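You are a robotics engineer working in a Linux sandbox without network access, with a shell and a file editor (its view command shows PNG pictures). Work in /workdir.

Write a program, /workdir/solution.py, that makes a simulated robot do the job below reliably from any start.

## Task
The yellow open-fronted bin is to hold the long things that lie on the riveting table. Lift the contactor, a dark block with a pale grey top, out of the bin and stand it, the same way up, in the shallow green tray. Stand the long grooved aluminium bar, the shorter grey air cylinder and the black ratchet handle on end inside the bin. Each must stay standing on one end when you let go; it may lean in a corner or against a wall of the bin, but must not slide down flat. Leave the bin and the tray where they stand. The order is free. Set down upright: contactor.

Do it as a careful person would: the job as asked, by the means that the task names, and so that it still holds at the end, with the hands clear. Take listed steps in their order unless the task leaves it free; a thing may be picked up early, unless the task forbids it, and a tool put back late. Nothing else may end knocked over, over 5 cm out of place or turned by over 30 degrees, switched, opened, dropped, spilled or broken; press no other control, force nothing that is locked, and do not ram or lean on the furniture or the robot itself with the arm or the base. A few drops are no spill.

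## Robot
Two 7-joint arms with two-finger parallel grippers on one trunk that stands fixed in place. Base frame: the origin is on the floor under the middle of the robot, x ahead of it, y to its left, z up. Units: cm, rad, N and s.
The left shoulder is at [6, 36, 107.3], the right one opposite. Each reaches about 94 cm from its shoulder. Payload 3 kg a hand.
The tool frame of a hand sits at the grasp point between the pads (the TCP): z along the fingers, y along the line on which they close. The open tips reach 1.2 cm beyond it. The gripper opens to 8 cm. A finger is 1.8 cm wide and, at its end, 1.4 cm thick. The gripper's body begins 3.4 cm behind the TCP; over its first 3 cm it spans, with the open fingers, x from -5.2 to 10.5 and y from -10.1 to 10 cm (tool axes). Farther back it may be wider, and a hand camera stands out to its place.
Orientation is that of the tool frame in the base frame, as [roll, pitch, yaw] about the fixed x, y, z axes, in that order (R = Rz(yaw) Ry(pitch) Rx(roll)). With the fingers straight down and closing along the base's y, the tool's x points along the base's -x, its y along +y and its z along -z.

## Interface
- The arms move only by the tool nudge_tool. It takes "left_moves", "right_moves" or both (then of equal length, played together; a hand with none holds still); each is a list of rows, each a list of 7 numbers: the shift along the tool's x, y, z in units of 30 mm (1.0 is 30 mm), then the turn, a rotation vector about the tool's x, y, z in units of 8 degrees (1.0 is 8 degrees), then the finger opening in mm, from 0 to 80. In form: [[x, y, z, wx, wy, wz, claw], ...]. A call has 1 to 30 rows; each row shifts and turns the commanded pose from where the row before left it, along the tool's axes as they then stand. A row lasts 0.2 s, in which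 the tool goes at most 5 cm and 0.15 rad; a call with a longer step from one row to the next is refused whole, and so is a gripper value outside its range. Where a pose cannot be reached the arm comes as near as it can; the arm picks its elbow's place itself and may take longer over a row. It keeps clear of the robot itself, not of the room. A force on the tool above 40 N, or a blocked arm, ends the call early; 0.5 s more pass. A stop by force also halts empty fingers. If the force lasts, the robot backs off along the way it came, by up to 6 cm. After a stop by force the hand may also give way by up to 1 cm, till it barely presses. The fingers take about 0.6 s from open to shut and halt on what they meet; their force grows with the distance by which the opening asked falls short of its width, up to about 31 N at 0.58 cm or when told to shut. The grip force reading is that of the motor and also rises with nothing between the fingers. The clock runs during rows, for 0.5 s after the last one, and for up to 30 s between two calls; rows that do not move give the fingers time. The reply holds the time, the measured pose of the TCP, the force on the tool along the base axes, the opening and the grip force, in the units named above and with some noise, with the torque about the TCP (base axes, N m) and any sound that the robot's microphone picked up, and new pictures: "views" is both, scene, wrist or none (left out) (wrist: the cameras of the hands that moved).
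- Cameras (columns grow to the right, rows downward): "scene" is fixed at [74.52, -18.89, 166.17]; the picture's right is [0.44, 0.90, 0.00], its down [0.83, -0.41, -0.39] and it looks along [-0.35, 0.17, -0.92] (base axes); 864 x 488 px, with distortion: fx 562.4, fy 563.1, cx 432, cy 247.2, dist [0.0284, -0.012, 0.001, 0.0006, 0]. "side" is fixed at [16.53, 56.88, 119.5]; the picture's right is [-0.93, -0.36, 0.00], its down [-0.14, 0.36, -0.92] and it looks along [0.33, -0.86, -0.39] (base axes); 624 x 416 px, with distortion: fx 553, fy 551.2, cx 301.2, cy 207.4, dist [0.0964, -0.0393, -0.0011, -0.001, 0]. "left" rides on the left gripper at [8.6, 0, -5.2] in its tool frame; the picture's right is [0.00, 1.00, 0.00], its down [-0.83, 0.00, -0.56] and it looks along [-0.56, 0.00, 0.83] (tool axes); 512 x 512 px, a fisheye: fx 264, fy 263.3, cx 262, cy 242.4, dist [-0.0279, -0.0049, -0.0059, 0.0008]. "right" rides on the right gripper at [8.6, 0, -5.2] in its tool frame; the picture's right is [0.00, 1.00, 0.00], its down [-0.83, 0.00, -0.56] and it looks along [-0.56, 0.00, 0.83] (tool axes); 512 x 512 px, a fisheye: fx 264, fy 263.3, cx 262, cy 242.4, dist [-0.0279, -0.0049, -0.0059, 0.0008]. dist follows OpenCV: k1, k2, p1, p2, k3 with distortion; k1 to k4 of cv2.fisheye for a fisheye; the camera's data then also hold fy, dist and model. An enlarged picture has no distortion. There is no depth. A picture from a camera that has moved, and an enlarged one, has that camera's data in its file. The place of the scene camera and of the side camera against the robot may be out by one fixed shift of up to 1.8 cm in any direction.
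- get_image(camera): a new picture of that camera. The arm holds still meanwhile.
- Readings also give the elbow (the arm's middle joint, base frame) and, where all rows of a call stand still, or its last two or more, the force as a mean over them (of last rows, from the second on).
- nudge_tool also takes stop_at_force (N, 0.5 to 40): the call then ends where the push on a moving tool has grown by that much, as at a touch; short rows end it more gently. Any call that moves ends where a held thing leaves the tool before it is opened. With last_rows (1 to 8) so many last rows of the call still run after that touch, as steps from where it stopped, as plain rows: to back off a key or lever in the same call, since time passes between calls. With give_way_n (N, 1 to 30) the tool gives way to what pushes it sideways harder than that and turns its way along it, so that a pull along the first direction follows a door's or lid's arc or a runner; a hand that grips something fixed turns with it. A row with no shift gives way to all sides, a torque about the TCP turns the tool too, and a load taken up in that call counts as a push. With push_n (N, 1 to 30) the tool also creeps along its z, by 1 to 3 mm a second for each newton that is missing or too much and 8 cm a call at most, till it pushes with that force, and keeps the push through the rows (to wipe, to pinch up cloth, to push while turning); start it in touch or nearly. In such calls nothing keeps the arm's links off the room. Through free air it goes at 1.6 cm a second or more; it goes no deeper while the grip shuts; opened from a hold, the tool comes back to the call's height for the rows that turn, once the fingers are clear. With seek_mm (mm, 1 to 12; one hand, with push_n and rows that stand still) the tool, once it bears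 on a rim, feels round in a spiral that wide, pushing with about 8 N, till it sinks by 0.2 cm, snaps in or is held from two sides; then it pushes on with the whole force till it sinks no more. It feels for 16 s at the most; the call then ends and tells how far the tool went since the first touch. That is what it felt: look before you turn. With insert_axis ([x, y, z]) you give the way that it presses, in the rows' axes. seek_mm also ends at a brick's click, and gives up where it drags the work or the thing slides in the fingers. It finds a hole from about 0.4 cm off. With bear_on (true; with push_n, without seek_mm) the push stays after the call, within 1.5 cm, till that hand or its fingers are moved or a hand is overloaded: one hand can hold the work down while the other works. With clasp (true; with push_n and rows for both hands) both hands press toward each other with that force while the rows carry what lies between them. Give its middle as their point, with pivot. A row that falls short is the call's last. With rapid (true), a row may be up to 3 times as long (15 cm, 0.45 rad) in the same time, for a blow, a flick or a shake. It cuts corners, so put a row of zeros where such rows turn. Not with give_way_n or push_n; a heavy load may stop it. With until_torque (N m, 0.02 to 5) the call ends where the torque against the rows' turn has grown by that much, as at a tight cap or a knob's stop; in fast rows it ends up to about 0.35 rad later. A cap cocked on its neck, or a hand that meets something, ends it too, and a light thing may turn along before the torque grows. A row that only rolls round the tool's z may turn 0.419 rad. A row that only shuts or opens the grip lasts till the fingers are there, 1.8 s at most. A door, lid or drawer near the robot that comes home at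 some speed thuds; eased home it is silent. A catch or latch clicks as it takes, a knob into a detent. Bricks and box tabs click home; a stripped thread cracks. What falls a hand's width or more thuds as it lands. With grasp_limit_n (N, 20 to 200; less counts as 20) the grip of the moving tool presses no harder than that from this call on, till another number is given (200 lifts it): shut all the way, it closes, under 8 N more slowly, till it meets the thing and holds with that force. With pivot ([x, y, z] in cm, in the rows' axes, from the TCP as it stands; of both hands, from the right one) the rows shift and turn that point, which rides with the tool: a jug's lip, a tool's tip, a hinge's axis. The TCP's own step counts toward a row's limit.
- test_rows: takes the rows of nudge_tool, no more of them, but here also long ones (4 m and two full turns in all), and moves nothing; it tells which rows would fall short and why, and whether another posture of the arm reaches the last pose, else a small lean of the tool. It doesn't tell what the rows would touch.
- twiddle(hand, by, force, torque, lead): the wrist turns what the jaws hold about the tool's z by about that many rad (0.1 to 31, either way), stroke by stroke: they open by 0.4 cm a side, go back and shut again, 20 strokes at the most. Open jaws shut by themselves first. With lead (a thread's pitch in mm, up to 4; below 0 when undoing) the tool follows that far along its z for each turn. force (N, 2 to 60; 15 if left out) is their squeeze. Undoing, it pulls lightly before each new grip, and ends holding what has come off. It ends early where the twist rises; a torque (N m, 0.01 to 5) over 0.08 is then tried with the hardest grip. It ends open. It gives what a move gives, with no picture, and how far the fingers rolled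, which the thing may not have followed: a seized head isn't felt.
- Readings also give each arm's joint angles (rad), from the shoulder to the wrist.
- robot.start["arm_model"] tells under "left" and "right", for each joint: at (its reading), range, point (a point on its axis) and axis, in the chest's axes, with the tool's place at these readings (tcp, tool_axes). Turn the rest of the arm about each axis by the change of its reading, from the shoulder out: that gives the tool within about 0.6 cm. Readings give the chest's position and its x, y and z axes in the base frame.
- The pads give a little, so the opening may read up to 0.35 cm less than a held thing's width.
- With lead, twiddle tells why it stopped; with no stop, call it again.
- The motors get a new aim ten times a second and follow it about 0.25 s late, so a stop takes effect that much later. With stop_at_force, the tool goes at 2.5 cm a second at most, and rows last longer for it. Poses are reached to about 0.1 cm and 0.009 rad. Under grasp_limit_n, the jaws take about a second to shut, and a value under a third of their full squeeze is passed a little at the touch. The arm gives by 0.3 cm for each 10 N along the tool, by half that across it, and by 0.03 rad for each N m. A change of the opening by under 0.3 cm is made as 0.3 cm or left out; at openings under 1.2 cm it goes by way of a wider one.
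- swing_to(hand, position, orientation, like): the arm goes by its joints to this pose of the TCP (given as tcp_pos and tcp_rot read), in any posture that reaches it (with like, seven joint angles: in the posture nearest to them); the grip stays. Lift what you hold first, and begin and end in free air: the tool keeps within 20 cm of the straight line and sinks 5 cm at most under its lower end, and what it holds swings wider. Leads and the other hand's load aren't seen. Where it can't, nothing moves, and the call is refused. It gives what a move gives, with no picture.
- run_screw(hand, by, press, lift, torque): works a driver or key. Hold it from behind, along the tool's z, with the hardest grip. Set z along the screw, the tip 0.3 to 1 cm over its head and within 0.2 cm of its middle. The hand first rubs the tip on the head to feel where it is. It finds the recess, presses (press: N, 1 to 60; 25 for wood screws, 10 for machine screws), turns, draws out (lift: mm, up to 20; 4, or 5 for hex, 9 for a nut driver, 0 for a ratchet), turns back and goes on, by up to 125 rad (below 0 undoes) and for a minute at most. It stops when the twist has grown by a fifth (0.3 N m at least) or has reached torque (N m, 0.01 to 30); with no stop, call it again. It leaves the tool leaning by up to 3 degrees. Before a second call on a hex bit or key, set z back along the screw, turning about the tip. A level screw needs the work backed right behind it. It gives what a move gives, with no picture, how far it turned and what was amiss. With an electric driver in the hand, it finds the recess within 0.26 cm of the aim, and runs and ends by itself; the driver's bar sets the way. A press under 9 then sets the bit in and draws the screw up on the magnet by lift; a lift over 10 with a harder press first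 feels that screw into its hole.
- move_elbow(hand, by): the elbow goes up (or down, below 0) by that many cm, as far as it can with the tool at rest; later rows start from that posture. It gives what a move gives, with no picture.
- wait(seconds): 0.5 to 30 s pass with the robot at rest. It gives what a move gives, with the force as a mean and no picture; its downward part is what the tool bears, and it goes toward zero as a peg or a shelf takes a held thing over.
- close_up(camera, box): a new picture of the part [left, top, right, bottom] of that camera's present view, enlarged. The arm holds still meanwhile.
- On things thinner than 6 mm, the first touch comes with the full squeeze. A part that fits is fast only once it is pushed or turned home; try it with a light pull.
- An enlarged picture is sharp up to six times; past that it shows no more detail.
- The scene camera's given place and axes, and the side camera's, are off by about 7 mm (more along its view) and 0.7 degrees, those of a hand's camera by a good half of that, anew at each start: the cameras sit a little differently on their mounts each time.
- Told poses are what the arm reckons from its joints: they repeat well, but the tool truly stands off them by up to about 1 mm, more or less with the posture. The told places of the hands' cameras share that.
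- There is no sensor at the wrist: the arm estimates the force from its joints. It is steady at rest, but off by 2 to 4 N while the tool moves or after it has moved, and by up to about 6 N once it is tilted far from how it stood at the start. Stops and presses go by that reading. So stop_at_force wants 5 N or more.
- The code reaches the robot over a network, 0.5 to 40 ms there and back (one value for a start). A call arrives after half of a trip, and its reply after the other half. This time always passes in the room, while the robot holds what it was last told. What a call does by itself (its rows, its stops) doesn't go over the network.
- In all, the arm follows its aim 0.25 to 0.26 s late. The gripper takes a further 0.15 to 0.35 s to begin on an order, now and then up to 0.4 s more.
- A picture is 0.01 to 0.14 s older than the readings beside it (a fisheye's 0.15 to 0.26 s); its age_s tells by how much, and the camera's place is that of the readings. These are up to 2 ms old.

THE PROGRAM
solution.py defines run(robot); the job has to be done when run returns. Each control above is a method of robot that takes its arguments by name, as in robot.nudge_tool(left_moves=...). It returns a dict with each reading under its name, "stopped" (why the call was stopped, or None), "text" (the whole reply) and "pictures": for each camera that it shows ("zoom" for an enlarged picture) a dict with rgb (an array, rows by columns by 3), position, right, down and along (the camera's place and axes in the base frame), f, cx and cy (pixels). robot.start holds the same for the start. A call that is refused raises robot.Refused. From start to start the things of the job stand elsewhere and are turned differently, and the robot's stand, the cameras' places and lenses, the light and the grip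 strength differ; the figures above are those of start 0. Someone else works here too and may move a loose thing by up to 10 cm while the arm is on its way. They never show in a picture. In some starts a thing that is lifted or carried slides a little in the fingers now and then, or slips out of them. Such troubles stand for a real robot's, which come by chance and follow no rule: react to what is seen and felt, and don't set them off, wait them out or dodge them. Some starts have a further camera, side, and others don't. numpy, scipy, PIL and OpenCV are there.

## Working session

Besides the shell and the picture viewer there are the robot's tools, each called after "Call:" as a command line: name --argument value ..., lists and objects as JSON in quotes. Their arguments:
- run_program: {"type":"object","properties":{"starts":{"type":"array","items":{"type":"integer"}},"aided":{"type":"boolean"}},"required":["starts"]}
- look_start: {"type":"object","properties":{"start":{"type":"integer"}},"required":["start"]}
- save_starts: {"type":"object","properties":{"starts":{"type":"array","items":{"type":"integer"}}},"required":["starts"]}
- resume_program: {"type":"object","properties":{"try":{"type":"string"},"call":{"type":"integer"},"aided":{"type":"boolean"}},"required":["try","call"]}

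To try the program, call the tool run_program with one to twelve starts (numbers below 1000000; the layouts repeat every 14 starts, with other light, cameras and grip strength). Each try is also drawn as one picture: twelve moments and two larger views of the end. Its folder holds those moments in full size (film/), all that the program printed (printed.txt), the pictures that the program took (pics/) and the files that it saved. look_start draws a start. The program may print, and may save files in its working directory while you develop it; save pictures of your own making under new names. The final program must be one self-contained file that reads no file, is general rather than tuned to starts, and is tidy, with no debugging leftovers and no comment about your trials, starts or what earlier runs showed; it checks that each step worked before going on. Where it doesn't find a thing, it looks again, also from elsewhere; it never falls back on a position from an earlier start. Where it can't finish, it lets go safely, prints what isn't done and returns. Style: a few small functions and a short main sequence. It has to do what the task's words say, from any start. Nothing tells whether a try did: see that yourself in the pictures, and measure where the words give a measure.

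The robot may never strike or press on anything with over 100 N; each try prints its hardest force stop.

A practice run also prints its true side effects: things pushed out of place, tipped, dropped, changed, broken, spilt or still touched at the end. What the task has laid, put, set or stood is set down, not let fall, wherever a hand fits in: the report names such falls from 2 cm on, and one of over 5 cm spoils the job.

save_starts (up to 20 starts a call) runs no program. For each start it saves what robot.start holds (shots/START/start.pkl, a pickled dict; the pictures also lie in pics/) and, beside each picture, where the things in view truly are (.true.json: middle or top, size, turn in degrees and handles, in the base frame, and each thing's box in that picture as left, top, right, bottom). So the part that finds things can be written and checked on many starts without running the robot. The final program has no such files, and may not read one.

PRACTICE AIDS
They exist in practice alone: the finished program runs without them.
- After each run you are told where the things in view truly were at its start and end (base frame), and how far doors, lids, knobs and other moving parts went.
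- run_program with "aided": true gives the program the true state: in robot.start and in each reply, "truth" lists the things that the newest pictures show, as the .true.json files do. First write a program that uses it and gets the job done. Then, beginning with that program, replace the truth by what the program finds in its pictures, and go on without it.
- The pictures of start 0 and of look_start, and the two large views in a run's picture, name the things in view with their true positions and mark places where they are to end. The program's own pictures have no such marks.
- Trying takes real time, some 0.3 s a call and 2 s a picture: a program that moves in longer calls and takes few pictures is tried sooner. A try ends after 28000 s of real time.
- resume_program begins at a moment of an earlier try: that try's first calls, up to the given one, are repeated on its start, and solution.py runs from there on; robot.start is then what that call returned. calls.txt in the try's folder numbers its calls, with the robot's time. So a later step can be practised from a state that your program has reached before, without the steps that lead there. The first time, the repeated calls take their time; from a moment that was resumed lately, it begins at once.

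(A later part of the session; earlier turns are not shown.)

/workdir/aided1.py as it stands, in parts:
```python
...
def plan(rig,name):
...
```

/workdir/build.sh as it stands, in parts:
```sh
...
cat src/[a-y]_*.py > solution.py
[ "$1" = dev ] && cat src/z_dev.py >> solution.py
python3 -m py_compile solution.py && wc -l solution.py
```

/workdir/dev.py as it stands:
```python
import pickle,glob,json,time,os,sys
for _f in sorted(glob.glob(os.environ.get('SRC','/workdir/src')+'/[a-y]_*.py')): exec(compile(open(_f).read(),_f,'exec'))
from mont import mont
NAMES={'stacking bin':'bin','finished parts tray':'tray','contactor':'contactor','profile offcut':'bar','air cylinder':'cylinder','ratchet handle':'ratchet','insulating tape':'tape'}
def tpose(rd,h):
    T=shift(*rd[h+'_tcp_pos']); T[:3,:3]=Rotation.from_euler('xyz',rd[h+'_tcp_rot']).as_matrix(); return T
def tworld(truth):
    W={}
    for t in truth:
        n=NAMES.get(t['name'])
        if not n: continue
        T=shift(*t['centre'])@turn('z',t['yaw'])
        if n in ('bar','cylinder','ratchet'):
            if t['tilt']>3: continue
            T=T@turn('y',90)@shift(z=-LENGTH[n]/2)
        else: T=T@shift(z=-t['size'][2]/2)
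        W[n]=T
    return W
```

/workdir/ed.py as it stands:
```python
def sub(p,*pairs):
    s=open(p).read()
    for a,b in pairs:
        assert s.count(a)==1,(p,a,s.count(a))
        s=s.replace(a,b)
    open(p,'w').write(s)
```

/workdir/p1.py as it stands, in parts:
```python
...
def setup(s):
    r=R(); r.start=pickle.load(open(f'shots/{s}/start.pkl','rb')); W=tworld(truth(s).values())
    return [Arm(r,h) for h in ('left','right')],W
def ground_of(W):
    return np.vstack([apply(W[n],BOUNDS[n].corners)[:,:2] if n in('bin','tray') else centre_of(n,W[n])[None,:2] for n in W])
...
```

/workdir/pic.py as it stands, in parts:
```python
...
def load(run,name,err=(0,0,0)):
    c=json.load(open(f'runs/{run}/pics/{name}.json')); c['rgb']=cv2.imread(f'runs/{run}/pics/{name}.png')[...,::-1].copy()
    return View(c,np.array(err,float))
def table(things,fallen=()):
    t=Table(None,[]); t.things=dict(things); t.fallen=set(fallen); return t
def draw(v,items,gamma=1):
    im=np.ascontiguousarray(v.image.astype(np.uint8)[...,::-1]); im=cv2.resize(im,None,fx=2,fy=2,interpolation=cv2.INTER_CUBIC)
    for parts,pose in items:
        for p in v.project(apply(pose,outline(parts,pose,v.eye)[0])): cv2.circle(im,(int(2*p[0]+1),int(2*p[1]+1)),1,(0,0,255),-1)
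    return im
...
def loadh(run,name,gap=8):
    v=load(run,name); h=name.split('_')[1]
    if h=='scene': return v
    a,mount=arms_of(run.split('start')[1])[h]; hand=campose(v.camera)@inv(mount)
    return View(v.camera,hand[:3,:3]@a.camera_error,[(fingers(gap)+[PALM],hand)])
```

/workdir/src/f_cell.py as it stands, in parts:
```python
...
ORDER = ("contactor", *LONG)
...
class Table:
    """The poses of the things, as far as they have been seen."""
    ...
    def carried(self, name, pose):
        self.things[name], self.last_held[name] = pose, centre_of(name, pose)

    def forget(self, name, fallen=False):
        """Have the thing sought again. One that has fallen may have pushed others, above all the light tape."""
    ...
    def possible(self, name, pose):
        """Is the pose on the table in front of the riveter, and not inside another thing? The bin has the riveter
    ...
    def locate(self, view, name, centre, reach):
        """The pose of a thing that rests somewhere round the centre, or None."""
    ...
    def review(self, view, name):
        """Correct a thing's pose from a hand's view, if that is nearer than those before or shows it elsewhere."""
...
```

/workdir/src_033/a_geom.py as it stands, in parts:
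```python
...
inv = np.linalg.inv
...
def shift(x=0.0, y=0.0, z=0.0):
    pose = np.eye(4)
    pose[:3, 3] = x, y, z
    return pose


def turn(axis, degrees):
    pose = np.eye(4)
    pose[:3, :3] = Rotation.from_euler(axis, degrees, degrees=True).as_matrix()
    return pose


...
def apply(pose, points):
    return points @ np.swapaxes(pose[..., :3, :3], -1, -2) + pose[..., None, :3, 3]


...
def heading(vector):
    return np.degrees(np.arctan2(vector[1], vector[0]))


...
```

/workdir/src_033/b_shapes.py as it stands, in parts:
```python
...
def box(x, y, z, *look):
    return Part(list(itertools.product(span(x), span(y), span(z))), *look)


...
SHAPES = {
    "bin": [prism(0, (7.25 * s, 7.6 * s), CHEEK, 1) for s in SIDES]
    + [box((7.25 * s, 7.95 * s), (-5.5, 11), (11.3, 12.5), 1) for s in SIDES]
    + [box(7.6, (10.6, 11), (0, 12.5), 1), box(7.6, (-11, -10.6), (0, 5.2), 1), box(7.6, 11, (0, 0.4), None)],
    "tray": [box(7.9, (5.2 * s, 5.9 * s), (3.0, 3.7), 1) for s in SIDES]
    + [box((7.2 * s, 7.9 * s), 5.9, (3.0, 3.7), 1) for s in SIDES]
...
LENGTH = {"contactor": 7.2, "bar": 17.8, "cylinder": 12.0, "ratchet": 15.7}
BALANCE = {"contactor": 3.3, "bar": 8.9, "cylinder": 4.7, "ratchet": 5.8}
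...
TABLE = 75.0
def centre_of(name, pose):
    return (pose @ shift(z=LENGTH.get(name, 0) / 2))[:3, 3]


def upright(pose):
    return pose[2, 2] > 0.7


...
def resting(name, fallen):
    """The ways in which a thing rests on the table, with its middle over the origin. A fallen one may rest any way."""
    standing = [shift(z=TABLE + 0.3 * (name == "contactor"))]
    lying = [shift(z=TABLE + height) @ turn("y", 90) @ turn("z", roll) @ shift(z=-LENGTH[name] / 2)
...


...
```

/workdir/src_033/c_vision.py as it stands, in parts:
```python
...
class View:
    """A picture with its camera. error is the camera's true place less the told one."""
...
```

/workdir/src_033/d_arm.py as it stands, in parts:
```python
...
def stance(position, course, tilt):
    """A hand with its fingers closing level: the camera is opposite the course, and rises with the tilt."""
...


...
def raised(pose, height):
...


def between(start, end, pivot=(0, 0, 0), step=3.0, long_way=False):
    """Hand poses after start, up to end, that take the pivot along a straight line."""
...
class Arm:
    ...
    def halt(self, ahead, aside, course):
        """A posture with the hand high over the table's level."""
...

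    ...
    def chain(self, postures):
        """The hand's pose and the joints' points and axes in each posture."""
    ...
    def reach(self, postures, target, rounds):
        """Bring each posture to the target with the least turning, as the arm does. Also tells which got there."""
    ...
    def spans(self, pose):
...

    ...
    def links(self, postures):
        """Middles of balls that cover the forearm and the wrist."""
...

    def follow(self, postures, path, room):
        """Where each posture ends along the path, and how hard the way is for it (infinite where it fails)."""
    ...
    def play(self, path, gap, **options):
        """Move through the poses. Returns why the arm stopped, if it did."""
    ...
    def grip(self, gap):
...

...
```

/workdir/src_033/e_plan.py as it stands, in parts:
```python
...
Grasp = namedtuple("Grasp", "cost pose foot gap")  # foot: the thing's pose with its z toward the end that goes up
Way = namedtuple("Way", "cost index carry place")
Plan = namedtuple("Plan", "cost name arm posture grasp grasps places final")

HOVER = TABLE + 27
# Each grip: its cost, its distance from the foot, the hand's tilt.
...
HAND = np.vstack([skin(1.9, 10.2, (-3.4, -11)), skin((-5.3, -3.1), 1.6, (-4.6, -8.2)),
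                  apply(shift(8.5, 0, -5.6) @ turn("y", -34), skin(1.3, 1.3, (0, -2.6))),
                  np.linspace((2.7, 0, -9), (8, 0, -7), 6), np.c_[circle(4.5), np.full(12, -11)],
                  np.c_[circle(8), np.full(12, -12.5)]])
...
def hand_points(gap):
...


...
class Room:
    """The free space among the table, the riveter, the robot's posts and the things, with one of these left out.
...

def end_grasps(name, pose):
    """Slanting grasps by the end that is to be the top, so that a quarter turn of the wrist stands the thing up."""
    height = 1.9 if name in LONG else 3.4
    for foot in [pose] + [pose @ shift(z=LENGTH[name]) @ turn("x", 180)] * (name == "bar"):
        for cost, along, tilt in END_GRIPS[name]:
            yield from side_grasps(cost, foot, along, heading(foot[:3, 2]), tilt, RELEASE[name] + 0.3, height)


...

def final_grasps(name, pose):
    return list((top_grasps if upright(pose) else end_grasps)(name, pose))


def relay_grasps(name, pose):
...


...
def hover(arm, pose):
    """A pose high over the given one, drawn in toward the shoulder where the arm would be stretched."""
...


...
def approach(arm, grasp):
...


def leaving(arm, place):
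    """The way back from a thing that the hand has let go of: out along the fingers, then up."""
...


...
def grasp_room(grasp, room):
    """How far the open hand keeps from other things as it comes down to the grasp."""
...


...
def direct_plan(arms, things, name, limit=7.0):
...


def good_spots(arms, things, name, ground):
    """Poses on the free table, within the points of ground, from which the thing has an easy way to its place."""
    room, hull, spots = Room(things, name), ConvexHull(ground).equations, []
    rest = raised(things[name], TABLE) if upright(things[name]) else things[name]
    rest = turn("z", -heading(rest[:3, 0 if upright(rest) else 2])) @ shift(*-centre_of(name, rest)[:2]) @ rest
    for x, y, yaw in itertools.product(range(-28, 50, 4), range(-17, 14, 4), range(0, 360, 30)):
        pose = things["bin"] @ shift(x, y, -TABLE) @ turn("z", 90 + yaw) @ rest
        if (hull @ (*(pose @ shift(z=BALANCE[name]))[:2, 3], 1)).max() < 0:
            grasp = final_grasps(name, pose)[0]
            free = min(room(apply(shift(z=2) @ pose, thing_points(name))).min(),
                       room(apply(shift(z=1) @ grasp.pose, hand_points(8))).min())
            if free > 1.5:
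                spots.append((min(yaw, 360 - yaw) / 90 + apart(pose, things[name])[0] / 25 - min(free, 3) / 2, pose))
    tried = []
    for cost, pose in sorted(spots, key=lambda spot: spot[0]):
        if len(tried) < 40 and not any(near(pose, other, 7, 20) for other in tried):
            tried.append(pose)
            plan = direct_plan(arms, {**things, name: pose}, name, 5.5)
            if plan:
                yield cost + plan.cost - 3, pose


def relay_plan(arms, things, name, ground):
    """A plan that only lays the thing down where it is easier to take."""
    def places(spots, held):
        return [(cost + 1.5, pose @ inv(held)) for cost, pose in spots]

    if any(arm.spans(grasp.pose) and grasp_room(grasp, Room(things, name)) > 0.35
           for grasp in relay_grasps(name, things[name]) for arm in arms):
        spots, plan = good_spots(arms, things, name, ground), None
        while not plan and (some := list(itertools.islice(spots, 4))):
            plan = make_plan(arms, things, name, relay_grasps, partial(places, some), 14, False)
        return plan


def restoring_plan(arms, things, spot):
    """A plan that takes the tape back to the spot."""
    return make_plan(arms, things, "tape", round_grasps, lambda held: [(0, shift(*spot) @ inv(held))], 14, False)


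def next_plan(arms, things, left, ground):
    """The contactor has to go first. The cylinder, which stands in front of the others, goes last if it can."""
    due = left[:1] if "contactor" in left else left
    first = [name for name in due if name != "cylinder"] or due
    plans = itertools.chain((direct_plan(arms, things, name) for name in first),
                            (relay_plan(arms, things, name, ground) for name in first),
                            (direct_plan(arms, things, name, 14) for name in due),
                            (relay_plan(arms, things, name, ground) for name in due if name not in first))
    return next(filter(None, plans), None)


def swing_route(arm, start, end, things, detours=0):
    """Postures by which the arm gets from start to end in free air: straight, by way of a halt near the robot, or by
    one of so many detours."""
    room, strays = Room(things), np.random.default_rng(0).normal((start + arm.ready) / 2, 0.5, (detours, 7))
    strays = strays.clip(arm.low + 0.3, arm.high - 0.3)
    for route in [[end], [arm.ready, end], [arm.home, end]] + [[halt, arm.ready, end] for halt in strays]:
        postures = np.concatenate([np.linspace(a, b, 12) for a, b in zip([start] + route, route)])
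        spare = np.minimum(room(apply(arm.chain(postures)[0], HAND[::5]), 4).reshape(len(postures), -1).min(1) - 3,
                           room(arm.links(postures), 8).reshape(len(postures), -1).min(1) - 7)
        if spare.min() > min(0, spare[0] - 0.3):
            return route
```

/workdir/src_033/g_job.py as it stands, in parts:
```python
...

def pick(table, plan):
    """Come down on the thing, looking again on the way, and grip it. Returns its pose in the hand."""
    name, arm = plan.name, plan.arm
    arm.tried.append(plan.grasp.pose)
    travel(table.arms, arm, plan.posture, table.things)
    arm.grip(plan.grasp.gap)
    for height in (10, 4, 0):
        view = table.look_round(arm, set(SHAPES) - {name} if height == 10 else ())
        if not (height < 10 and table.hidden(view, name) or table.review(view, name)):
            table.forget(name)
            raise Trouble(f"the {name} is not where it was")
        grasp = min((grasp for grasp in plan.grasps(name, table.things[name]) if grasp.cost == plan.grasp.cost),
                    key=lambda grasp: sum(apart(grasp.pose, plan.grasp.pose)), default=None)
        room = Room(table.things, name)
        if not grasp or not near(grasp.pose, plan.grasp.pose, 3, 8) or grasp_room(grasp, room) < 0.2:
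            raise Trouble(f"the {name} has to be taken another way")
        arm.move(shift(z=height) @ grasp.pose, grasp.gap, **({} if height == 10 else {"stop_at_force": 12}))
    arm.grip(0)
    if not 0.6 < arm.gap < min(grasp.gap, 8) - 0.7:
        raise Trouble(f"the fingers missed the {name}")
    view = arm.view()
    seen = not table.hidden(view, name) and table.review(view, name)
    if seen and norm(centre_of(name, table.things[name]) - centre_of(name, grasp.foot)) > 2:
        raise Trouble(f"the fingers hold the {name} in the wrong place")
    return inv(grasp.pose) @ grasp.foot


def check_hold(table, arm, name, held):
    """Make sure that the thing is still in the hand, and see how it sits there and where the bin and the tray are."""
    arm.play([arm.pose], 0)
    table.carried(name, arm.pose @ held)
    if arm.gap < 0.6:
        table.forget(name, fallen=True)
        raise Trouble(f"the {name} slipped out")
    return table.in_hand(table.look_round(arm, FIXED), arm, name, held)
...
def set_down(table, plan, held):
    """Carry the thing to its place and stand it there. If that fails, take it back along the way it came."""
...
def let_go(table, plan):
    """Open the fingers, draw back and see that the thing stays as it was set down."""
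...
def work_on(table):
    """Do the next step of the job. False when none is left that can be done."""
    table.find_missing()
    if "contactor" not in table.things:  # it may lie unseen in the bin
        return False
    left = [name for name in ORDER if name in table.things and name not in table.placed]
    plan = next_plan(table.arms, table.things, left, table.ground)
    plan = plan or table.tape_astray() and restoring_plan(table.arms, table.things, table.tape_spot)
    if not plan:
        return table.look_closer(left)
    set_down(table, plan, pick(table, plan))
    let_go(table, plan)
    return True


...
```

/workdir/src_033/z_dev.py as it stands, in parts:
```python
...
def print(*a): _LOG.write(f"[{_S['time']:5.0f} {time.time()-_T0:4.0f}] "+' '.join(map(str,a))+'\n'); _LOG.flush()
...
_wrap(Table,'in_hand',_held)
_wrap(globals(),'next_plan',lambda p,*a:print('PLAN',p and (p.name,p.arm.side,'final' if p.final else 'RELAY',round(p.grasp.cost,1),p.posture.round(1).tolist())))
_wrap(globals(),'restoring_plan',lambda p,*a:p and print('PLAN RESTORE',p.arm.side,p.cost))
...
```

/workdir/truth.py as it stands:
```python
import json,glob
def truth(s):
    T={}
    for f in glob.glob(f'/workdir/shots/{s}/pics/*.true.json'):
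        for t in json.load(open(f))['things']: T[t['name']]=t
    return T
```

View /workdir/runs/035_start156/film.png

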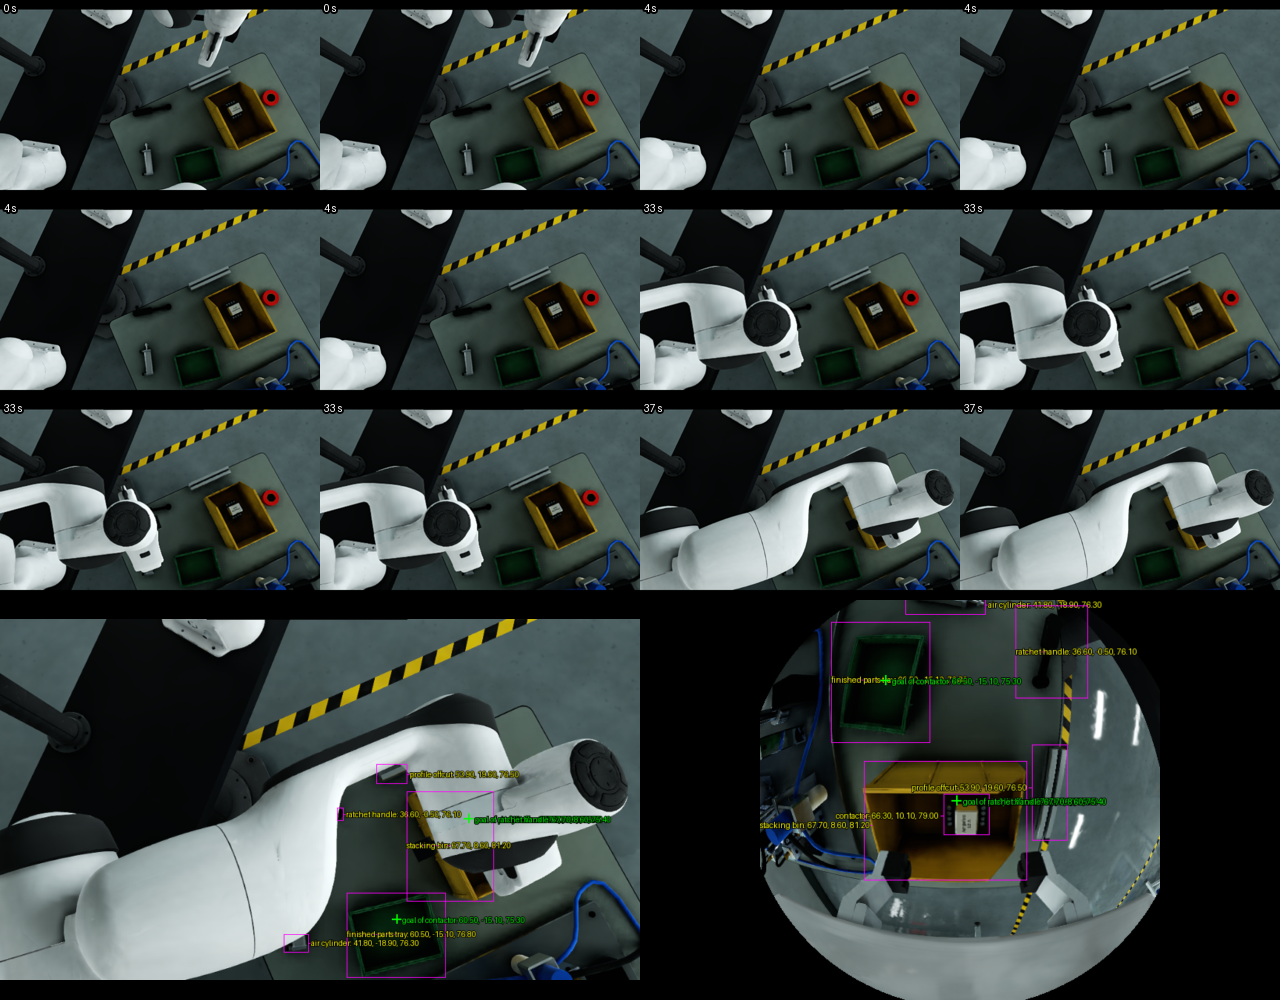

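View /workdir/runs/035_start151/film.png

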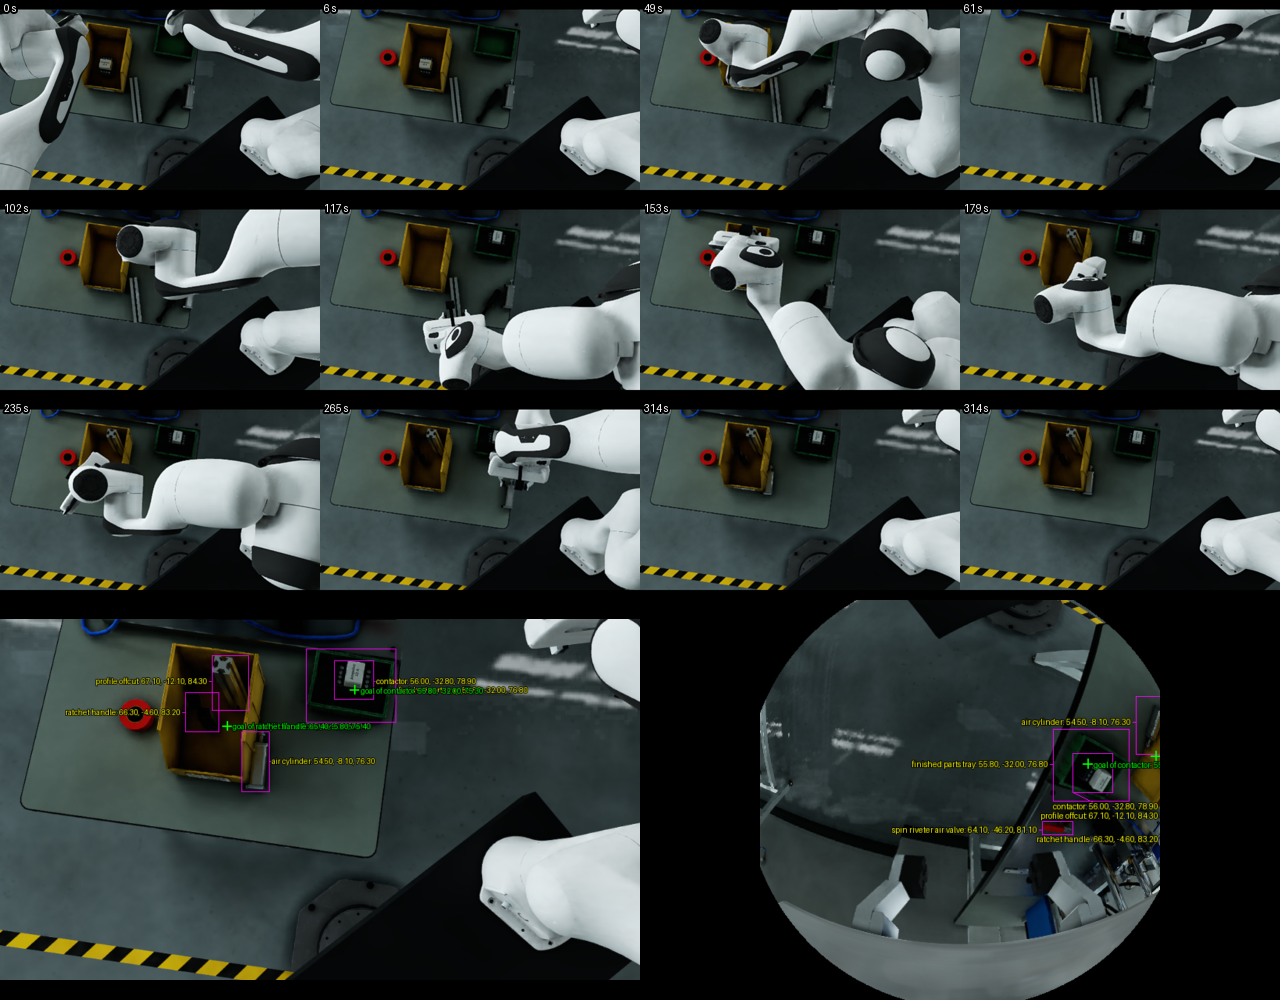

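```bash
cd /workdir && head -3 runs/035_start156/printed.txt; cat > p23.py <<'E'
from pic import *
from truth import truth
W=tworld(truth(156).values()); run='035_start156'
F=[]; f0=View.fit
def fit(s,*a,**k):
    r=f0(s,*a,**k); F.append(r); return r
View.fit=fit
def show(n,p):
    print(n,p is not None and (centre_of(n,p)-centre_of(n,W[n])).round(1),[(round(float(s),2),centre_of(n,q)[:2].round(1).tolist(),round(heading(q[:3,0]))) for s,q in sorted(F,key=lambda f:-f[0])[:4]]); F.clear()
v=load(run,'003_scene'); t=Table(None,[])
for n in SHAPES:
    p=t.locate(v,n,(58,0),42); show(n,p)
    if p is not None: t.things[n]=p; t.seen_from[n]=np.inf
t.ground=np.zeros((1,2)); pickle.dump(dict(t.things),open('w156a.pkl','wb'))
v=loadh(run,'008_right',6); F.clear()
for n in ('bin','tray','contactor'):
    print(t.review(v,n)); show(n,t.things[n])
pickle.dump(dict(t.things),open('w156b.pkl','wb'))
cv2.imwrite('m.png',draw(v,[(SHAPES[n],p) for n,p in t.things.items()]))
E
python3 p23.py; cat runs/035_start156/pics/008_right.json | head -c 900
```

```text
Starting the step again: the contactor has to be taken another way
Starting the step again: there is no free way for the arm
Starting the step again: there is no free way for the arm
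bin [-1.  -2.8  0. ] [(0.91, [66.7, 5.8], -135), (0.42, [64.9, 4.0], -135), (0.29, [66.4, 0.9], -45)]
tray [-0.9 -2.9  0. ] [(1.27, [59.6, -18.0], 34), (1.27, [59.6, -18.0], -146), (0.6, [58.4, -16.3], 34), (0.53, [60.2, -15.3], -56)]
tape [-1.4 -3.5  0. ] [(1.26, [78.4, 17.2], 159), (1.26, [78.4, 17.2], 69), (1.26, [78.4, 17.2], 99), (1.26, [78.4, 17.2], -171)]
contactor [-1.  -3.2 -0.1] [(1.22, [65.3, 6.9], 45), (1.22, [65.3, 6.9], -135), (0.34, [65.2, 6.2], 137), (0.34, [65.2, 6.2], -43)]
bar [-0.9 -3.3  0. ] [(1.17, [53.0, 16.3], -135), (1.17, [53.0, 16.3], 45), (1.09, [53.4, 16.7], 45)]
cylinder [-0.9 -2.8  0.1] [(0.96, [40.9, -21.7], 118), (0.79, [40.9, -21.7], -91), (0.78, [40.9, -21.7], -152), (0.55, [42.2, -24.1], 89)]
ratchet [-0.6 -3.1  0. ] [(1.3, [36.0, -3.6], 31), (0.95, [36.0, -3.7], 121), (0.68, [36.2, -4.2], -55), (0.65, [29.3, -7.5], -151)]
True
bin [ 0.3 -0.2  0. ] [(0.97, [68.0, 8.4], -135), (0.36, [65.7, 6.1], -135), (0.34, [64.8, 6.6], -45)]
True
tray [ 0.1 -0.3  0. ] [(0.97, [60.6, -15.4], 33), (0.97, [60.6, -15.4], -147), (0.97, [60.6, -15.4], 33)]
True
contactor [ 0.3 -0.3 -0.1] [(1.15, [66.6, 9.8], 45), (1.14, [66.6, 9.8], 45), (1.14, [66.6, 9.8], -135), (0.53, [67.2, 9.8], 135)]
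{"position": [55.11, -2.08, 108.68], "right": [-0.7084, 0.7058, 0.0005], "down": [0.6494, 0.6515, 0.3923], "along": [0.2766, 0.2783, -0.9199], "f": 264.0, "cx": 262.0, "cy": 242.4, "fy": 263.3, "dist": [-0.0279, -0.0049, -0.0059, 0.0008], "model": "fisheye", "age_s": 0.174}
```

View /workdir/m.png

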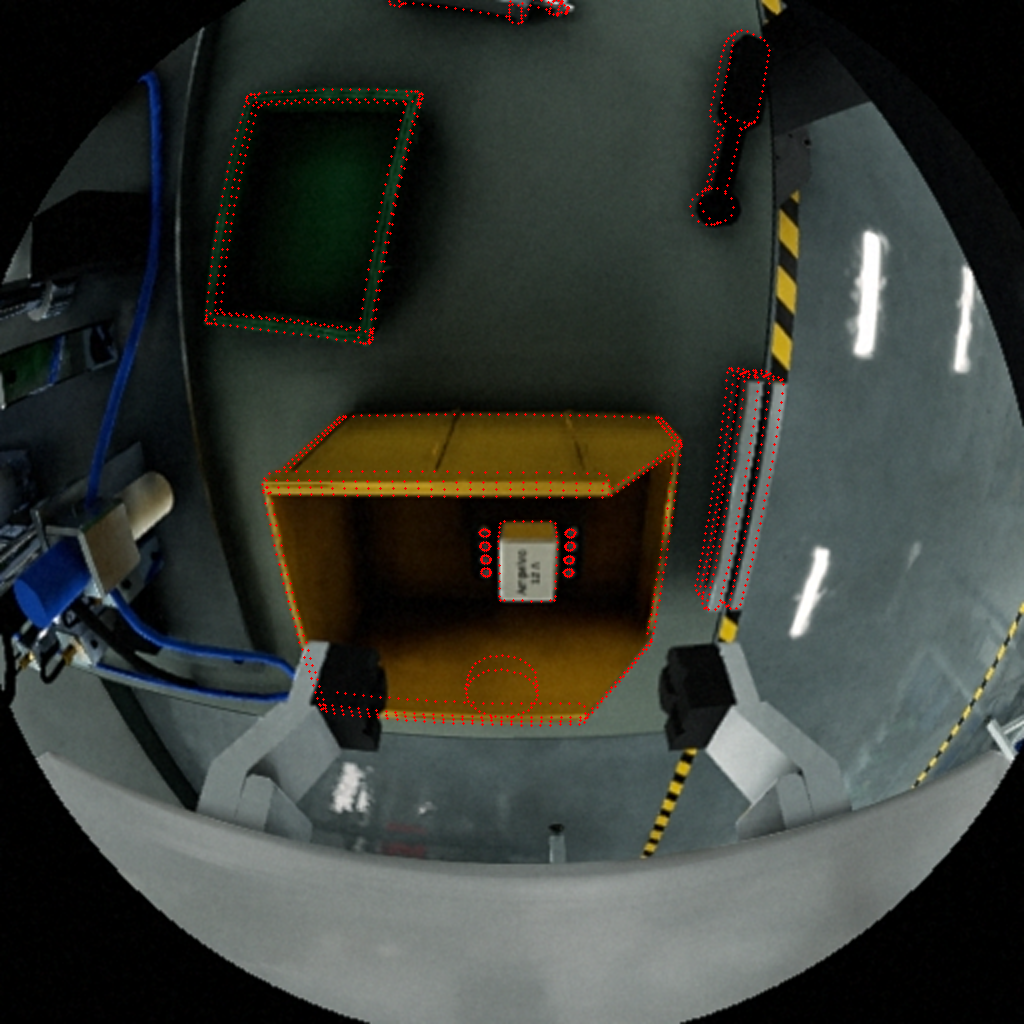

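```bash
cd /workdir && cat > p24.py <<'E'
from p1 import *
arms,W=setup(156); A=pickle.load(open('w156a.pkl','rb')); B=pickle.load(open('w156b.pkl','rb'))
for a in arms: a.joints=a.home
p=next_plan(arms,A,list(ORDER),ground_of(A)); print(p.arm.side,p.posture.round(2),p.grasp.cost)
def spare(arm,postures,things):
    room=Room(things)
    return np.minimum(room(apply(arm.chain(postures)[0], HAND[::5]), 4).reshape(len(postures), -1).min(1) - 3, room(arm.links(postures), 8).reshape(len(postures), -1).min(1) - 7)
arm=p.arm
for T in (A,B):
  for route in ([arm.home],[arm.ready,arm.home]):
    P=np.concatenate([np.linspace(a,b,12) for a,b in zip([p.posture]+route,route)]); print(spare(arm,P,T).round(1))
print(swing_route(arm,p.posture,arm.home,B,300))
for s in range(14):
    arms,W=setup(s); print(s,[spare(a,np.array([a.home,a.ready]),W).round(1).tolist() for a in arms])
E
python3 p24.py
```

```text
right [ 0.58  0.55  0.07  1.39 -0.06  1.4  -0.13] 0.2
[ 8.6  8.3  2.9 -1.6 -4.9 -7.1 -8.1 -7.7 -5.  -3.6 -1.2  1.9]
[ 8.6  9.2  9.9 10.6 11.5 12.3 13.  13.5 14.  13.8 11.2 10.3 10.3 10.6
 10.7  9.3  6.4  4.1  2.3  1.   1.4  0.9  0.8  1.9]
[ 7.6  7.2  1.7 -2.8 -6.3 -8.6 -9.7 -7.7 -6.6 -4.3 -0.1  1.5]
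[ 7.6  8.2  9.1 10.4 11.5 12.3 13.  13.3 13.5 13.4 11.2 10.3 10.3 10.6
 10.7  7.8  4.8  2.4  0.6  0.   0.4 -0.4  0.7  1.5]
None
0 [[7.8, 10.4], [6.4, 10.3]]
1 [[7.7, 10.3], [7.7, 10.4]]
2 [[7.8, 10.4], [1.6, 10.3]]
3 [[7.2, 10.3], [7.7, 10.3]]
4 [[7.8, 10.4], [7.4, 10.4]]
5 [[7.7, 10.3], [4.8, 10.3]]
6 [[7.8, 10.4], [4.8, 10.4]]
7 [[7.8, 10.4], [2.9, 10.4]]
8 [[7.7, 10.3], [7.8, 10.4]]
9 [[7.8, 10.4], [7.8, 10.4]]
10 [[7.8, 10.4], [7.5, 10.4]]
11 [[8.2, 10.4], [6.4, 10.3]]
12 [[7.7, 10.3], [6.3, 10.4]]
13 [[7.8, 10.4], [7.8, 10.4]]
```

```bash
cd /workdir && python3 - <<'E'
from ed import sub
sub('src/e_plan.py',
('''Plan = namedtuple("Plan", "cost name arm posture grasp grasps places final")
''','''Plan = namedtuple("Plan", "cost name arm posture grasp grasps places final")
Push = namedtuple("Push", "name arm posture grasp grasps length")
'''),
('''def end_grasps(name, pose):''','''def reversed_foot(name, pose):
    return pose @ shift(z=LENGTH[name]) @ turn("x", 180)


def end_grasps(name, pose):'''),
('''    for foot in [pose] + [pose @ shift(z=LENGTH[name]) @ turn("x", 180)] * (name == "bar"):''',
 '''    for foot in [pose] + [reversed_foot(name, pose)] * (name == "bar"):'''),
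('''def final_grasps(name, pose):''','''def push_grasps(name, pose):
    """Poses of the shut hand behind either end of a lying thing, leaning away from whatever stands beside it."""
    leans = ((0, 0), (20, 0), (32, 0.6), (32, 1.3))
    for (tilt, aside), foot, side in itertools.product(leans, (pose, reversed_foot(name, pose)), (90, -90)):
        hand = stance(raised(foot @ shift(z=-3), TABLE + 1.9)[:3, 3], heading(foot[:3, 2]) + side, 0)
        yield Grasp(tilt / 40 + aside, hand @ shift(x=aside) @ turn("y", -tilt), foot, 0)


def final_grasps(name, pose):'''),
('''def good_spots(arms, things, name, ground):
    """Poses on the free table, within the points of ground, from which the thing has an easy way to its place."""
    room, hull, spots = Room(things, name), ConvexHull(ground).equations, []
''','''def rests_within(hull, name, pose):
    return (hull.equations @ (*(pose @ shift(z=BALANCE[name]))[:2, 3], 1)).max() < 0


def good_spots(arms, things, name, ground):
    """Poses on the free table, within the points of ground, from which the thing has an easy way to its place."""
    room, hull, spots = Room(things, name), ConvexHull(ground), []
'''),
('''        if (hull @ (*(pose @ shift(z=BALANCE[name]))[:2, 3], 1)).max() < 0:
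''','''        if rests_within(hull, name, pose):
'''),
('''def relay_plan(arms, things, name, ground):''','''def open_grasps(arms, name, pose, room):
    """How many grasps of the thing in this pose have room and are within reach."""
    return sum(any(arm.spans(grasp.pose) for arm in arms) and grasp_room(grasp, room) > 0.35
               for grasp in relay_grasps(name, pose))


def relay_plan(arms, things, name, ground):'''),
('''    if any(arm.spans(grasp.pose) and grasp_room(grasp, Room(things, name)) > 0.35
           for grasp in relay_grasps(name, things[name]) for arm in arms):
''','''    if open_grasps(arms, name, things[name], Room(things, name)):
'''),
('''def restoring_plan(arms, things, spot):''','''def pushing(start, foot, length):
    """The way on which the shut hand pushes a thing away from its foot."""
    return between(start, shift(*(length + 1.6) * foot[:3, 2]) @ start, step=1.0)


def pushing_plan(arms, things, name, ground):
    """A plan to push a lying thing along its length, out of a spot where the hand has no room to grip it."""
    pose, room, options = things[name], Room(things, name), []
    hull = ConvexHull(np.vstack([ground, apply(things["bin"], box(12, 15, 1).corners)[:, :2]]))
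    least = open_grasps(arms, name, pose, room) + 3
    for grasp, length in itertools.product(() if upright(pose) else push_grasps(name, pose), range(3, 16, 2)):
        goal, path = shift(*length * grasp.foot[:3, 2]) @ pose, pushing(grasp.pose, grasp.foot, length)
        axis = apply(grasp.foot, np.linspace((0, 0, 0), (0, 0, LENGTH[name] + length), 60))
        free = min(grasp_room(grasp, room), room(apply(path[::2], hand_points(0))).min(), room(axis).min() - 0.2)
        if free > 0.35 and rests_within(hull, name, goal) and (count := open_grasps(arms, name, goal, room)) >= least:
            options.append((grasp.cost + length / 4 - min(count, 20) / 4, grasp, length, path))
    for (_, grasp, length, path), arm in itertools.product(sorted(options, key=lambda option: option[0]), arms):
        postures = arm.postures(hover(arm, grasp.pose)) if arm.spans(grasp.pose) else []
        if len(postures):
            whole = np.concatenate([approach(arm, grasp.pose), path, leaving(arm, path[-1])])
            strain = arm.follow(postures, whole, room)[1]
            for posture in postures[np.argsort(strain)[:np.isfinite(strain).sum()]]:
                if swing_route(arm, arm.home, posture, things):
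                    return Push(name, arm, posture, grasp, push_grasps, length)


def restoring_plan(arms, things, spot):'''),
('''    due = left[:1] if "contactor" in left else left
    first = [name for name in due if name != "cylinder"] or due
    plans = itertools.chain((direct_plan(arms, things, name) for name in first),
                            (relay_plan(arms, things, name, ground) for name in first),
                            (direct_plan(arms, things, name, 14) for name in due),
                            (relay_plan(arms, things, name, ground) for name in due if name not in first))
    return next(filter(None, plans), None)
''','''    groups = [["contactor"]] if "contactor" in left else [["bar", "ratchet"], ["cylinder"]]
    planners = (direct_plan, partial(relay_plan, ground=ground), partial(direct_plan, limit=14),
                partial(pushing_plan, ground=ground))
    plans = (planner(arms, things, name) for group in groups for planner in planners for name in group if name in left)
    return next(filter(None, plans), None)
'''),
('''    one of so many detours."""
    room, strays = Room(things), np.random.default_rng(0).normal((start + arm.ready) / 2, 0.5, (detours, 7))
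    strays = strays.clip(arm.low + 0.3, arm.high - 0.3)
    for route in [[end], [arm.ready, end], [arm.home, end]] + [[halt, arm.ready, end] for halt in strays]:
''','''    one of so many detours before and after that halt. It may pass as near to things as it starts or has to end."""
    room, routes = Room(things), [[end], [arm.ready, end], [arm.home, end]]
    for strays in np.random.default_rng(0).normal(0, 0.4, (detours, 2, 7)):
        before, after = (strays + (arm.ready + [start, end]) / 2).clip(arm.low + 0.3, arm.high - 0.3)
        routes += [[before, arm.ready, end], [arm.ready, after, end], [before, arm.ready, after, end]]
    for route in routes:
'''),
('''        if spare.min() > min(0, spare[0] - 0.3):''','''        if spare.min() > min(0, spare[0] - 0.3, spare[-1] - 0.3 if end is arm.home else 0):'''))
sub('src/g_job.py',
('''def pick(table, plan):
    """Come down on the thing, looking again on the way, and grip it. Returns its pose in the hand."""
''','''def come_down(table, plan, heights):
    """Bring the hand down to the planned grasp, with a look before each of the heights. Returns the grasp as seen."""
'''),
("    for height in (10, 4, 0):\n","    for height in heights:\n"),
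('''{"stop_at_force": 12}))
    arm.grip(0)
''','''{"stop_at_force": 12}))
    return grasp


def push(table, plan):
    """Push the thing gently along the table, and have it sought again."""
    name, arm, grasp = plan.name, plan.arm, come_down(table, plan, (10, 0))
    arm.play(pushing(arm.pose, grasp.foot, plan.length), 0, stop_at_force=10)
    table.carried(name, arm.pose @ inv(grasp.pose) @ table.things[name])
    table.forget(name, fallen=True)
    arm.play(leaving(arm, arm.pose), 0)


def pick(table, plan):
    """Come down on the thing and grip it. Returns its pose in the hand."""
    name, arm, grasp = plan.name, plan.arm, come_down(table, plan, (10, 4, 0))
    arm.grip(0)
'''),
('''    set_down(table, plan, pick(table, plan))
    let_go(table, plan)
''','''    if isinstance(plan, Push):
        push(table, plan)
    else:
        set_down(table, plan, pick(table, plan))
        let_go(table, plan)
'''))
sub('src/z_dev.py',("'final' if p.final else 'RELAY'","f'PUSH{p.length}' if isinstance(p,Push) else 'final' if p.final else 'RELAY'"))
E
awk 'length>120 {print FILENAME": "FNR}' src/[a-y]*.py; python3 p24.py | sed -n 8,10p
cat > p25.py <<'E'
from p1 import *
# things lying along the bin's walls: is there a way out?
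def only(arms,W,n,ground):
    out=[]
    for k in range(4):
        t=time.time(); p=next_plan(arms,W,[n],ground)
        if not p: out.append(f'NONE {time.time()-t:.0f}s'); break
        if isinstance(p,Push):
            W[n]=shift(*p.length*p.grasp.foot[:3,2])@W[n]; out.append(f'push{p.length}{p.arm.side[0]} g{p.grasp.cost:.1f} {time.time()-t:.0f}s'); continue
        out.append('fin' if p.final else 'relay'); break
    return ' '.join(out)
for s in map(int,sys.argv[1:]):
    arms,W0=setup(s); ground=ground_of(W0); o=[]
    for n,x,y,yaw in (('cylinder',9.2,-6.2,93),('cylinder',12,-4,-80),('ratchet',9.2,-4,90),('bar',9.4,-3,90),('bar',0,-12.8,0)):
        W={k:v for k,v in W0.items() if k in('bin','tray','tape')}
        W[n]=W['bin']@shift(x,y,-TABLE)@turn('z',yaw)@resting(n,False)[0]
        t=Table(None,[]); t.things=W
        o.append(only(arms,W,n,ground) if t.possible(n,W[n]) else '-')
    print(s,' | '.join(o),flush=True)
E
time ./par.sh p25.py 11 0 1 2 3 4 5 6 7 8 9 10 12 13
```

```text
[array([ 0.37774696, -0.4370101 ,  0.28201901,  2.47852186,  0.13326734,
        1.08831451, -0.12571544]), array([ 0.60130319, -0.88052535,  0.16255358,  2.73687   ,  0.01354235,
        0.84490064, -0.35481603]), array([-0.26831136, -0.79188486, -0.23811991,  2.72837837, -0.18139248,
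11 NONE 2s | NONE 2s | NONE 1s | NONE 1s | push11l g0.5 4s fin
0 NONE 1s | NONE 2s | NONE 2s | NONE 1s | push11l g0.5 4s fin
1 NONE 1s | NONE 2s | NONE 1s | NONE 1s | push11l g0.5 4s fin
2 NONE 1s | NONE 2s | NONE 1s | NONE 1s | push11l g0.5 4s fin
3 NONE 1s | - | NONE 1s | NONE 1s | push11l g0.5 4s fin
4 NONE 1s | NONE 2s | NONE 1s | NONE 1s | push11l g0.5 4s fin
5 NONE 1s | NONE 1s | NONE 1s | NONE 1s | push11l g0.5 4s fin
6 NONE 2s | NONE 2s | NONE 1s | NONE 1s | push11l g0.5 4s fin
7 NONE 1s | NONE 2s | NONE 1s | NONE 1s | push11l g0.5 5s fin
8 NONE 1s | push11l g1.4 3s fin | push9l g2.1 1s relay | NONE 1s | push11l g0.5 4s fin
9 NONE 1s | push11l g1.4 3s fin | push9l g2.1 2s relay | NONE 1s | push11l g0.5 4s fin
10 NONE 2s | NONE 2s | NONE 1s | NONE 1s | push11l g0.5 5s fin
12 NONE 1s | push11l g1.4 3s relay | push9l g2.1 2s relay | NONE 1s | push11l g0.5 4s fin
13 NONE 1s | NONE 1s | NONE 1s | NONE 1s | push11l g0.5 4s fin
real	1m46.183s
user	2m55.656s
sys	0m0.335s
```

```bash
cd /workdir && cat > p26.py <<'E'
from p1 import *
s=int(sys.argv[1]); arms,W0=setup(s); ground=ground_of(W0)
for name,x,y,yaw in (('cylinder',9.2,-6.2,93),('cylinder',12,-4,-80),('bar',9.4,-3,90)):
    things={k:v for k,v in W0.items() if k in('bin','tray','tape')}
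    things[name]=pose=things['bin']@shift(x,y,-TABLE)@turn('z',yaw)@resting(name,False)[0]; room=Room(things,name)
    hull = ConvexHull(np.vstack([ground, apply(things["bin"], box(12, 15, 1).corners)[:, :2]]))
    print(name,x,y,open_grasps(arms,name,pose,room))
    for grasp in push_grasps(name,pose):
        d=(inv(things['bin'])@grasp.foot)[1,2]; c=(inv(things['bin'])@grasp.pose)[0,0]
        if d>0 or c<0: continue
        for length in (5,9):
            goal, path = shift(*length * grasp.foot[:3, 2]) @ pose, pushing(grasp.pose, grasp.foot, length)
            axis = apply(grasp.foot, np.linspace((0, 0, 0), (0, 0, LENGTH[name] + length), 60))
            P=hand_points(0); f=room(apply(grasp.pose,P)); w=P[f.argmin()].round(1)
            st=[]
            for arm in arms:
                po=arm.postures(hover(arm,grasp.pose)); st.append((arm.spans(grasp.pose),len(po),len(po) and arm.follow(po,np.concatenate([approach(arm,grasp.pose),path]),room)[1].min().round(1)))
            print('  ',round(grasp.cost,1),length,np.round([grasp_room(grasp,room),room(apply(path[::2], hand_points(0))).min(), room(axis).min()],2),w,rests_within(hull,name,goal),open_grasps(arms,name,goal,room),st)
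E
python3 p26.py 11
```

```text
cylinder 9.2 -6.2 0
   0.0 5 [-0.25 -0.34  1.29] [-1.  -6.3 -3.4] True 9 [(np.True_, 26, np.float64(inf)), (np.True_, 34, np.float64(inf))]
   0.0 9 [-0.25 -0.35  1.29] [-1.  -6.3 -3.4] False 31 [(np.True_, 26, np.float64(inf)), (np.True_, 34, np.float64(inf))]
   0.5 5 [-0.34 -0.17  1.29] [-3.1  0.8 -4.6] True 9 [(np.True_, 26, np.float64(1.8)), (np.True_, 33, np.float64(1.5))]
   0.5 9 [-0.34 -0.16  1.29] [-3.1  0.8 -4.6] False 31 [(np.True_, 26, np.float64(1.8)), (np.True_, 33, np.float64(1.5))]
   1.4 5 [-0.14 -0.17  1.29] [-5.3  1.6 -4.6] True 9 [(np.True_, 21, np.float64(0.9)), (np.True_, 30, np.float64(0.5))]
   1.4 9 [-0.14 -0.17  1.29] [-5.3  1.6 -4.6] False 31 [(np.True_, 21, np.float64(1.0)), (np.True_, 30, np.float64(0.6))]
   2.1 5 [-0.06  0.34  1.29] [-5.3 -1.6 -4.6] True 9 [(np.True_, 20, np.float64(0.8)), (np.True_, 30, np.float64(0.4))]
   2.1 9 [-0.06  0.34  1.29] [-5.3 -1.6 -4.6] False 31 [(np.True_, 20, np.float64(1.0)), (np.True_, 30, np.float64(0.4))]
cylinder 12 -4 0
   0.0 5 [-0.31 -0.34  1.95] [ -1.9  -5.3 -10. ] True 0 [(np.True_, 26, np.float64(inf)), (np.True_, 34, np.float64(inf))]
   0.0 9 [-0.31 -0.32  1.95] [ -1.9  -5.3 -10. ] True 16 [(np.True_, 26, np.float64(inf)), (np.True_, 34, np.float64(inf))]
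   0.5 5 [-0.23 -0.17  1.95] [-5.3 -1.6 -6.4] True 0 [(np.True_, 19, np.float64(1.4)), (np.True_, 33, np.float64(1.0))]
   0.5 9 [-0.23 -0.16  1.95] [-5.3 -1.6 -6.4] True 16 [(np.True_, 19, np.float64(1.4)), (np.True_, 33, np.float64(1.0))]
   1.4 5 [-0.24 -0.19  1.95] [10.3  0.4 -7.5] True 0 [(np.True_, 13, np.float64(1.3)), (np.True_, 31, np.float64(0.4))]
   1.4 9 [-0.24 -0.18  1.95] [10.3  0.4 -7.5] True 16 [(np.True_, 13, np.float64(1.4)), (np.True_, 31, np.float64(0.4))]
   2.1 5 [-0.15 -0.19  1.95] [10.5  0.4 -6.3] True 0 [(np.True_, 13, np.float64(1.3)), (np.True_, 31, np.float64(0.4))]
   2.1 9 [-0.15 -0.17  1.95] [10.5  0.4 -6.3] True 16 [(np.True_, 13, np.float64(1.5)), (np.True_, 31, np.float64(0.4))]
bar 9.4 -3 0
   0.0 5 [-0.25 -0.25  1.8 ] [ -1.9  -1.5 -10. ] True 0 [(np.False_, 26, np.float64(inf)), (np.True_, 34, np.float64(inf))]
   0.0 9 [-0.25 -0.25  1.8 ] [ -1.9  -1.5 -10. ] True 7 [(np.False_, 26, np.float64(inf)), (np.True_, 34, np.float64(inf))]
   0.5 5 [-0.34 -0.25  1.8 ] [-3.8 -1.6 -4.6] True 0 [(np.False_, 26, np.float64(inf)), (np.True_, 32, np.float64(1.3))]
   0.5 9 [-0.34 -0.25  1.8 ] [-3.8 -1.6 -4.6] True 7 [(np.False_, 26, np.float64(inf)), (np.True_, 32, np.float64(1.3))]
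   1.4 5 [-0.1 -0.3  1.8] [ -1.9 -10.2  -3.4] True 0 [(np.False_, 25, np.float64(inf)), (np.True_, 30, np.float64(0.6))]
   1.4 9 [-0.1 -0.3  1.8] [ -1.9 -10.2  -3.4] True 7 [(np.False_, 25, np.float64(inf)), (np.True_, 30, np.float64(0.6))]
   2.1 5 [-0.1 -0.3  1.8] [ -1.9 -10.2  -3.4] True 0 [(np.False_, 25, np.float64(inf)), (np.True_, 30, np.float64(0.4))]
   2.1 9 [-0.1 -0.3  1.8] [ -1.9 -10.2  -3.4] True 7 [(np.False_, 25, np.float64(inf)), (np.True_, 30, np.float64(0.5))]
```

```bash
cd /workdir && python3 - <<'E'
from ed import sub
sub('src/e_plan.py',
('''    leans = ((0, 0), (20, 0), (32, 0.6), (32, 1.3))
''','''    leans = ((0, 0), (20, 0), (-30, 0), (32, 0.7), (-45, -0.3), (32, 1.4), (-45, -1.1), (32, 2.0), (-45, -1.9))
'''),
("yield Grasp(tilt / 40 + aside, hand","yield Grasp(abs(tilt) / 40 + abs(aside), hand"))
E
time ./par.sh p25.py 11 0 1 2 3 4 5 6 7 8 9 10 12 13
```

```text
11 push7l g2.8 4s relay | NONE 7s | NONE 3s | NONE 4s | push11l g0.5 9s fin
0 NONE 3s | NONE 4s | NONE 3s | NONE 4s | push11l g0.5 11s fin
1 NONE 3s | NONE 4s | NONE 3s | NONE 4s | push11l g0.5 13s fin
2 NONE 3s | NONE 4s | NONE 3s | NONE 4s | push11l g0.5 13s fin
3 NONE 3s | - | NONE 3s | NONE 3s | push11l g0.5 14s fin
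4 NONE 4s | NONE 5s | NONE 4s | NONE 5s | push11l g0.5 13s fin
5 NONE 3s | NONE 3s | NONE 4s | NONE 5s | push11l g0.5 10s fin
6 NONE 4s | NONE 6s | NONE 3s | NONE 5s | push11l g0.5 11s fin
7 NONE 3s | NONE 3s | NONE 3s | NONE 3s | push11l g0.5 12s fin
8 push7l g2.8 3s relay | push11l g1.5 7s fin | push9l g2.2 4s relay | NONE 5s | push11l g0.5 17s fin
9 push7l g2.8 7s relay | push11l g1.5 11s fin | push9l g2.2 6s relay | NONE 6s | push11l g0.5 16s fin
10 NONE 5s | NONE 7s | NONE 4s | NONE 4s | push11l g0.5 12s fin
12 push7l g2.8 4s relay | push11l g1.5 8s relay | push9l g2.2 4s relay | NONE 4s | push11l g0.5 9s fin
13 NONE 2s | NONE 1s | NONE 2s | NONE 2s | push11l g0.5 10s fin
real	4m46.800s
user	8m11.387s
sys	0m0.372s
```

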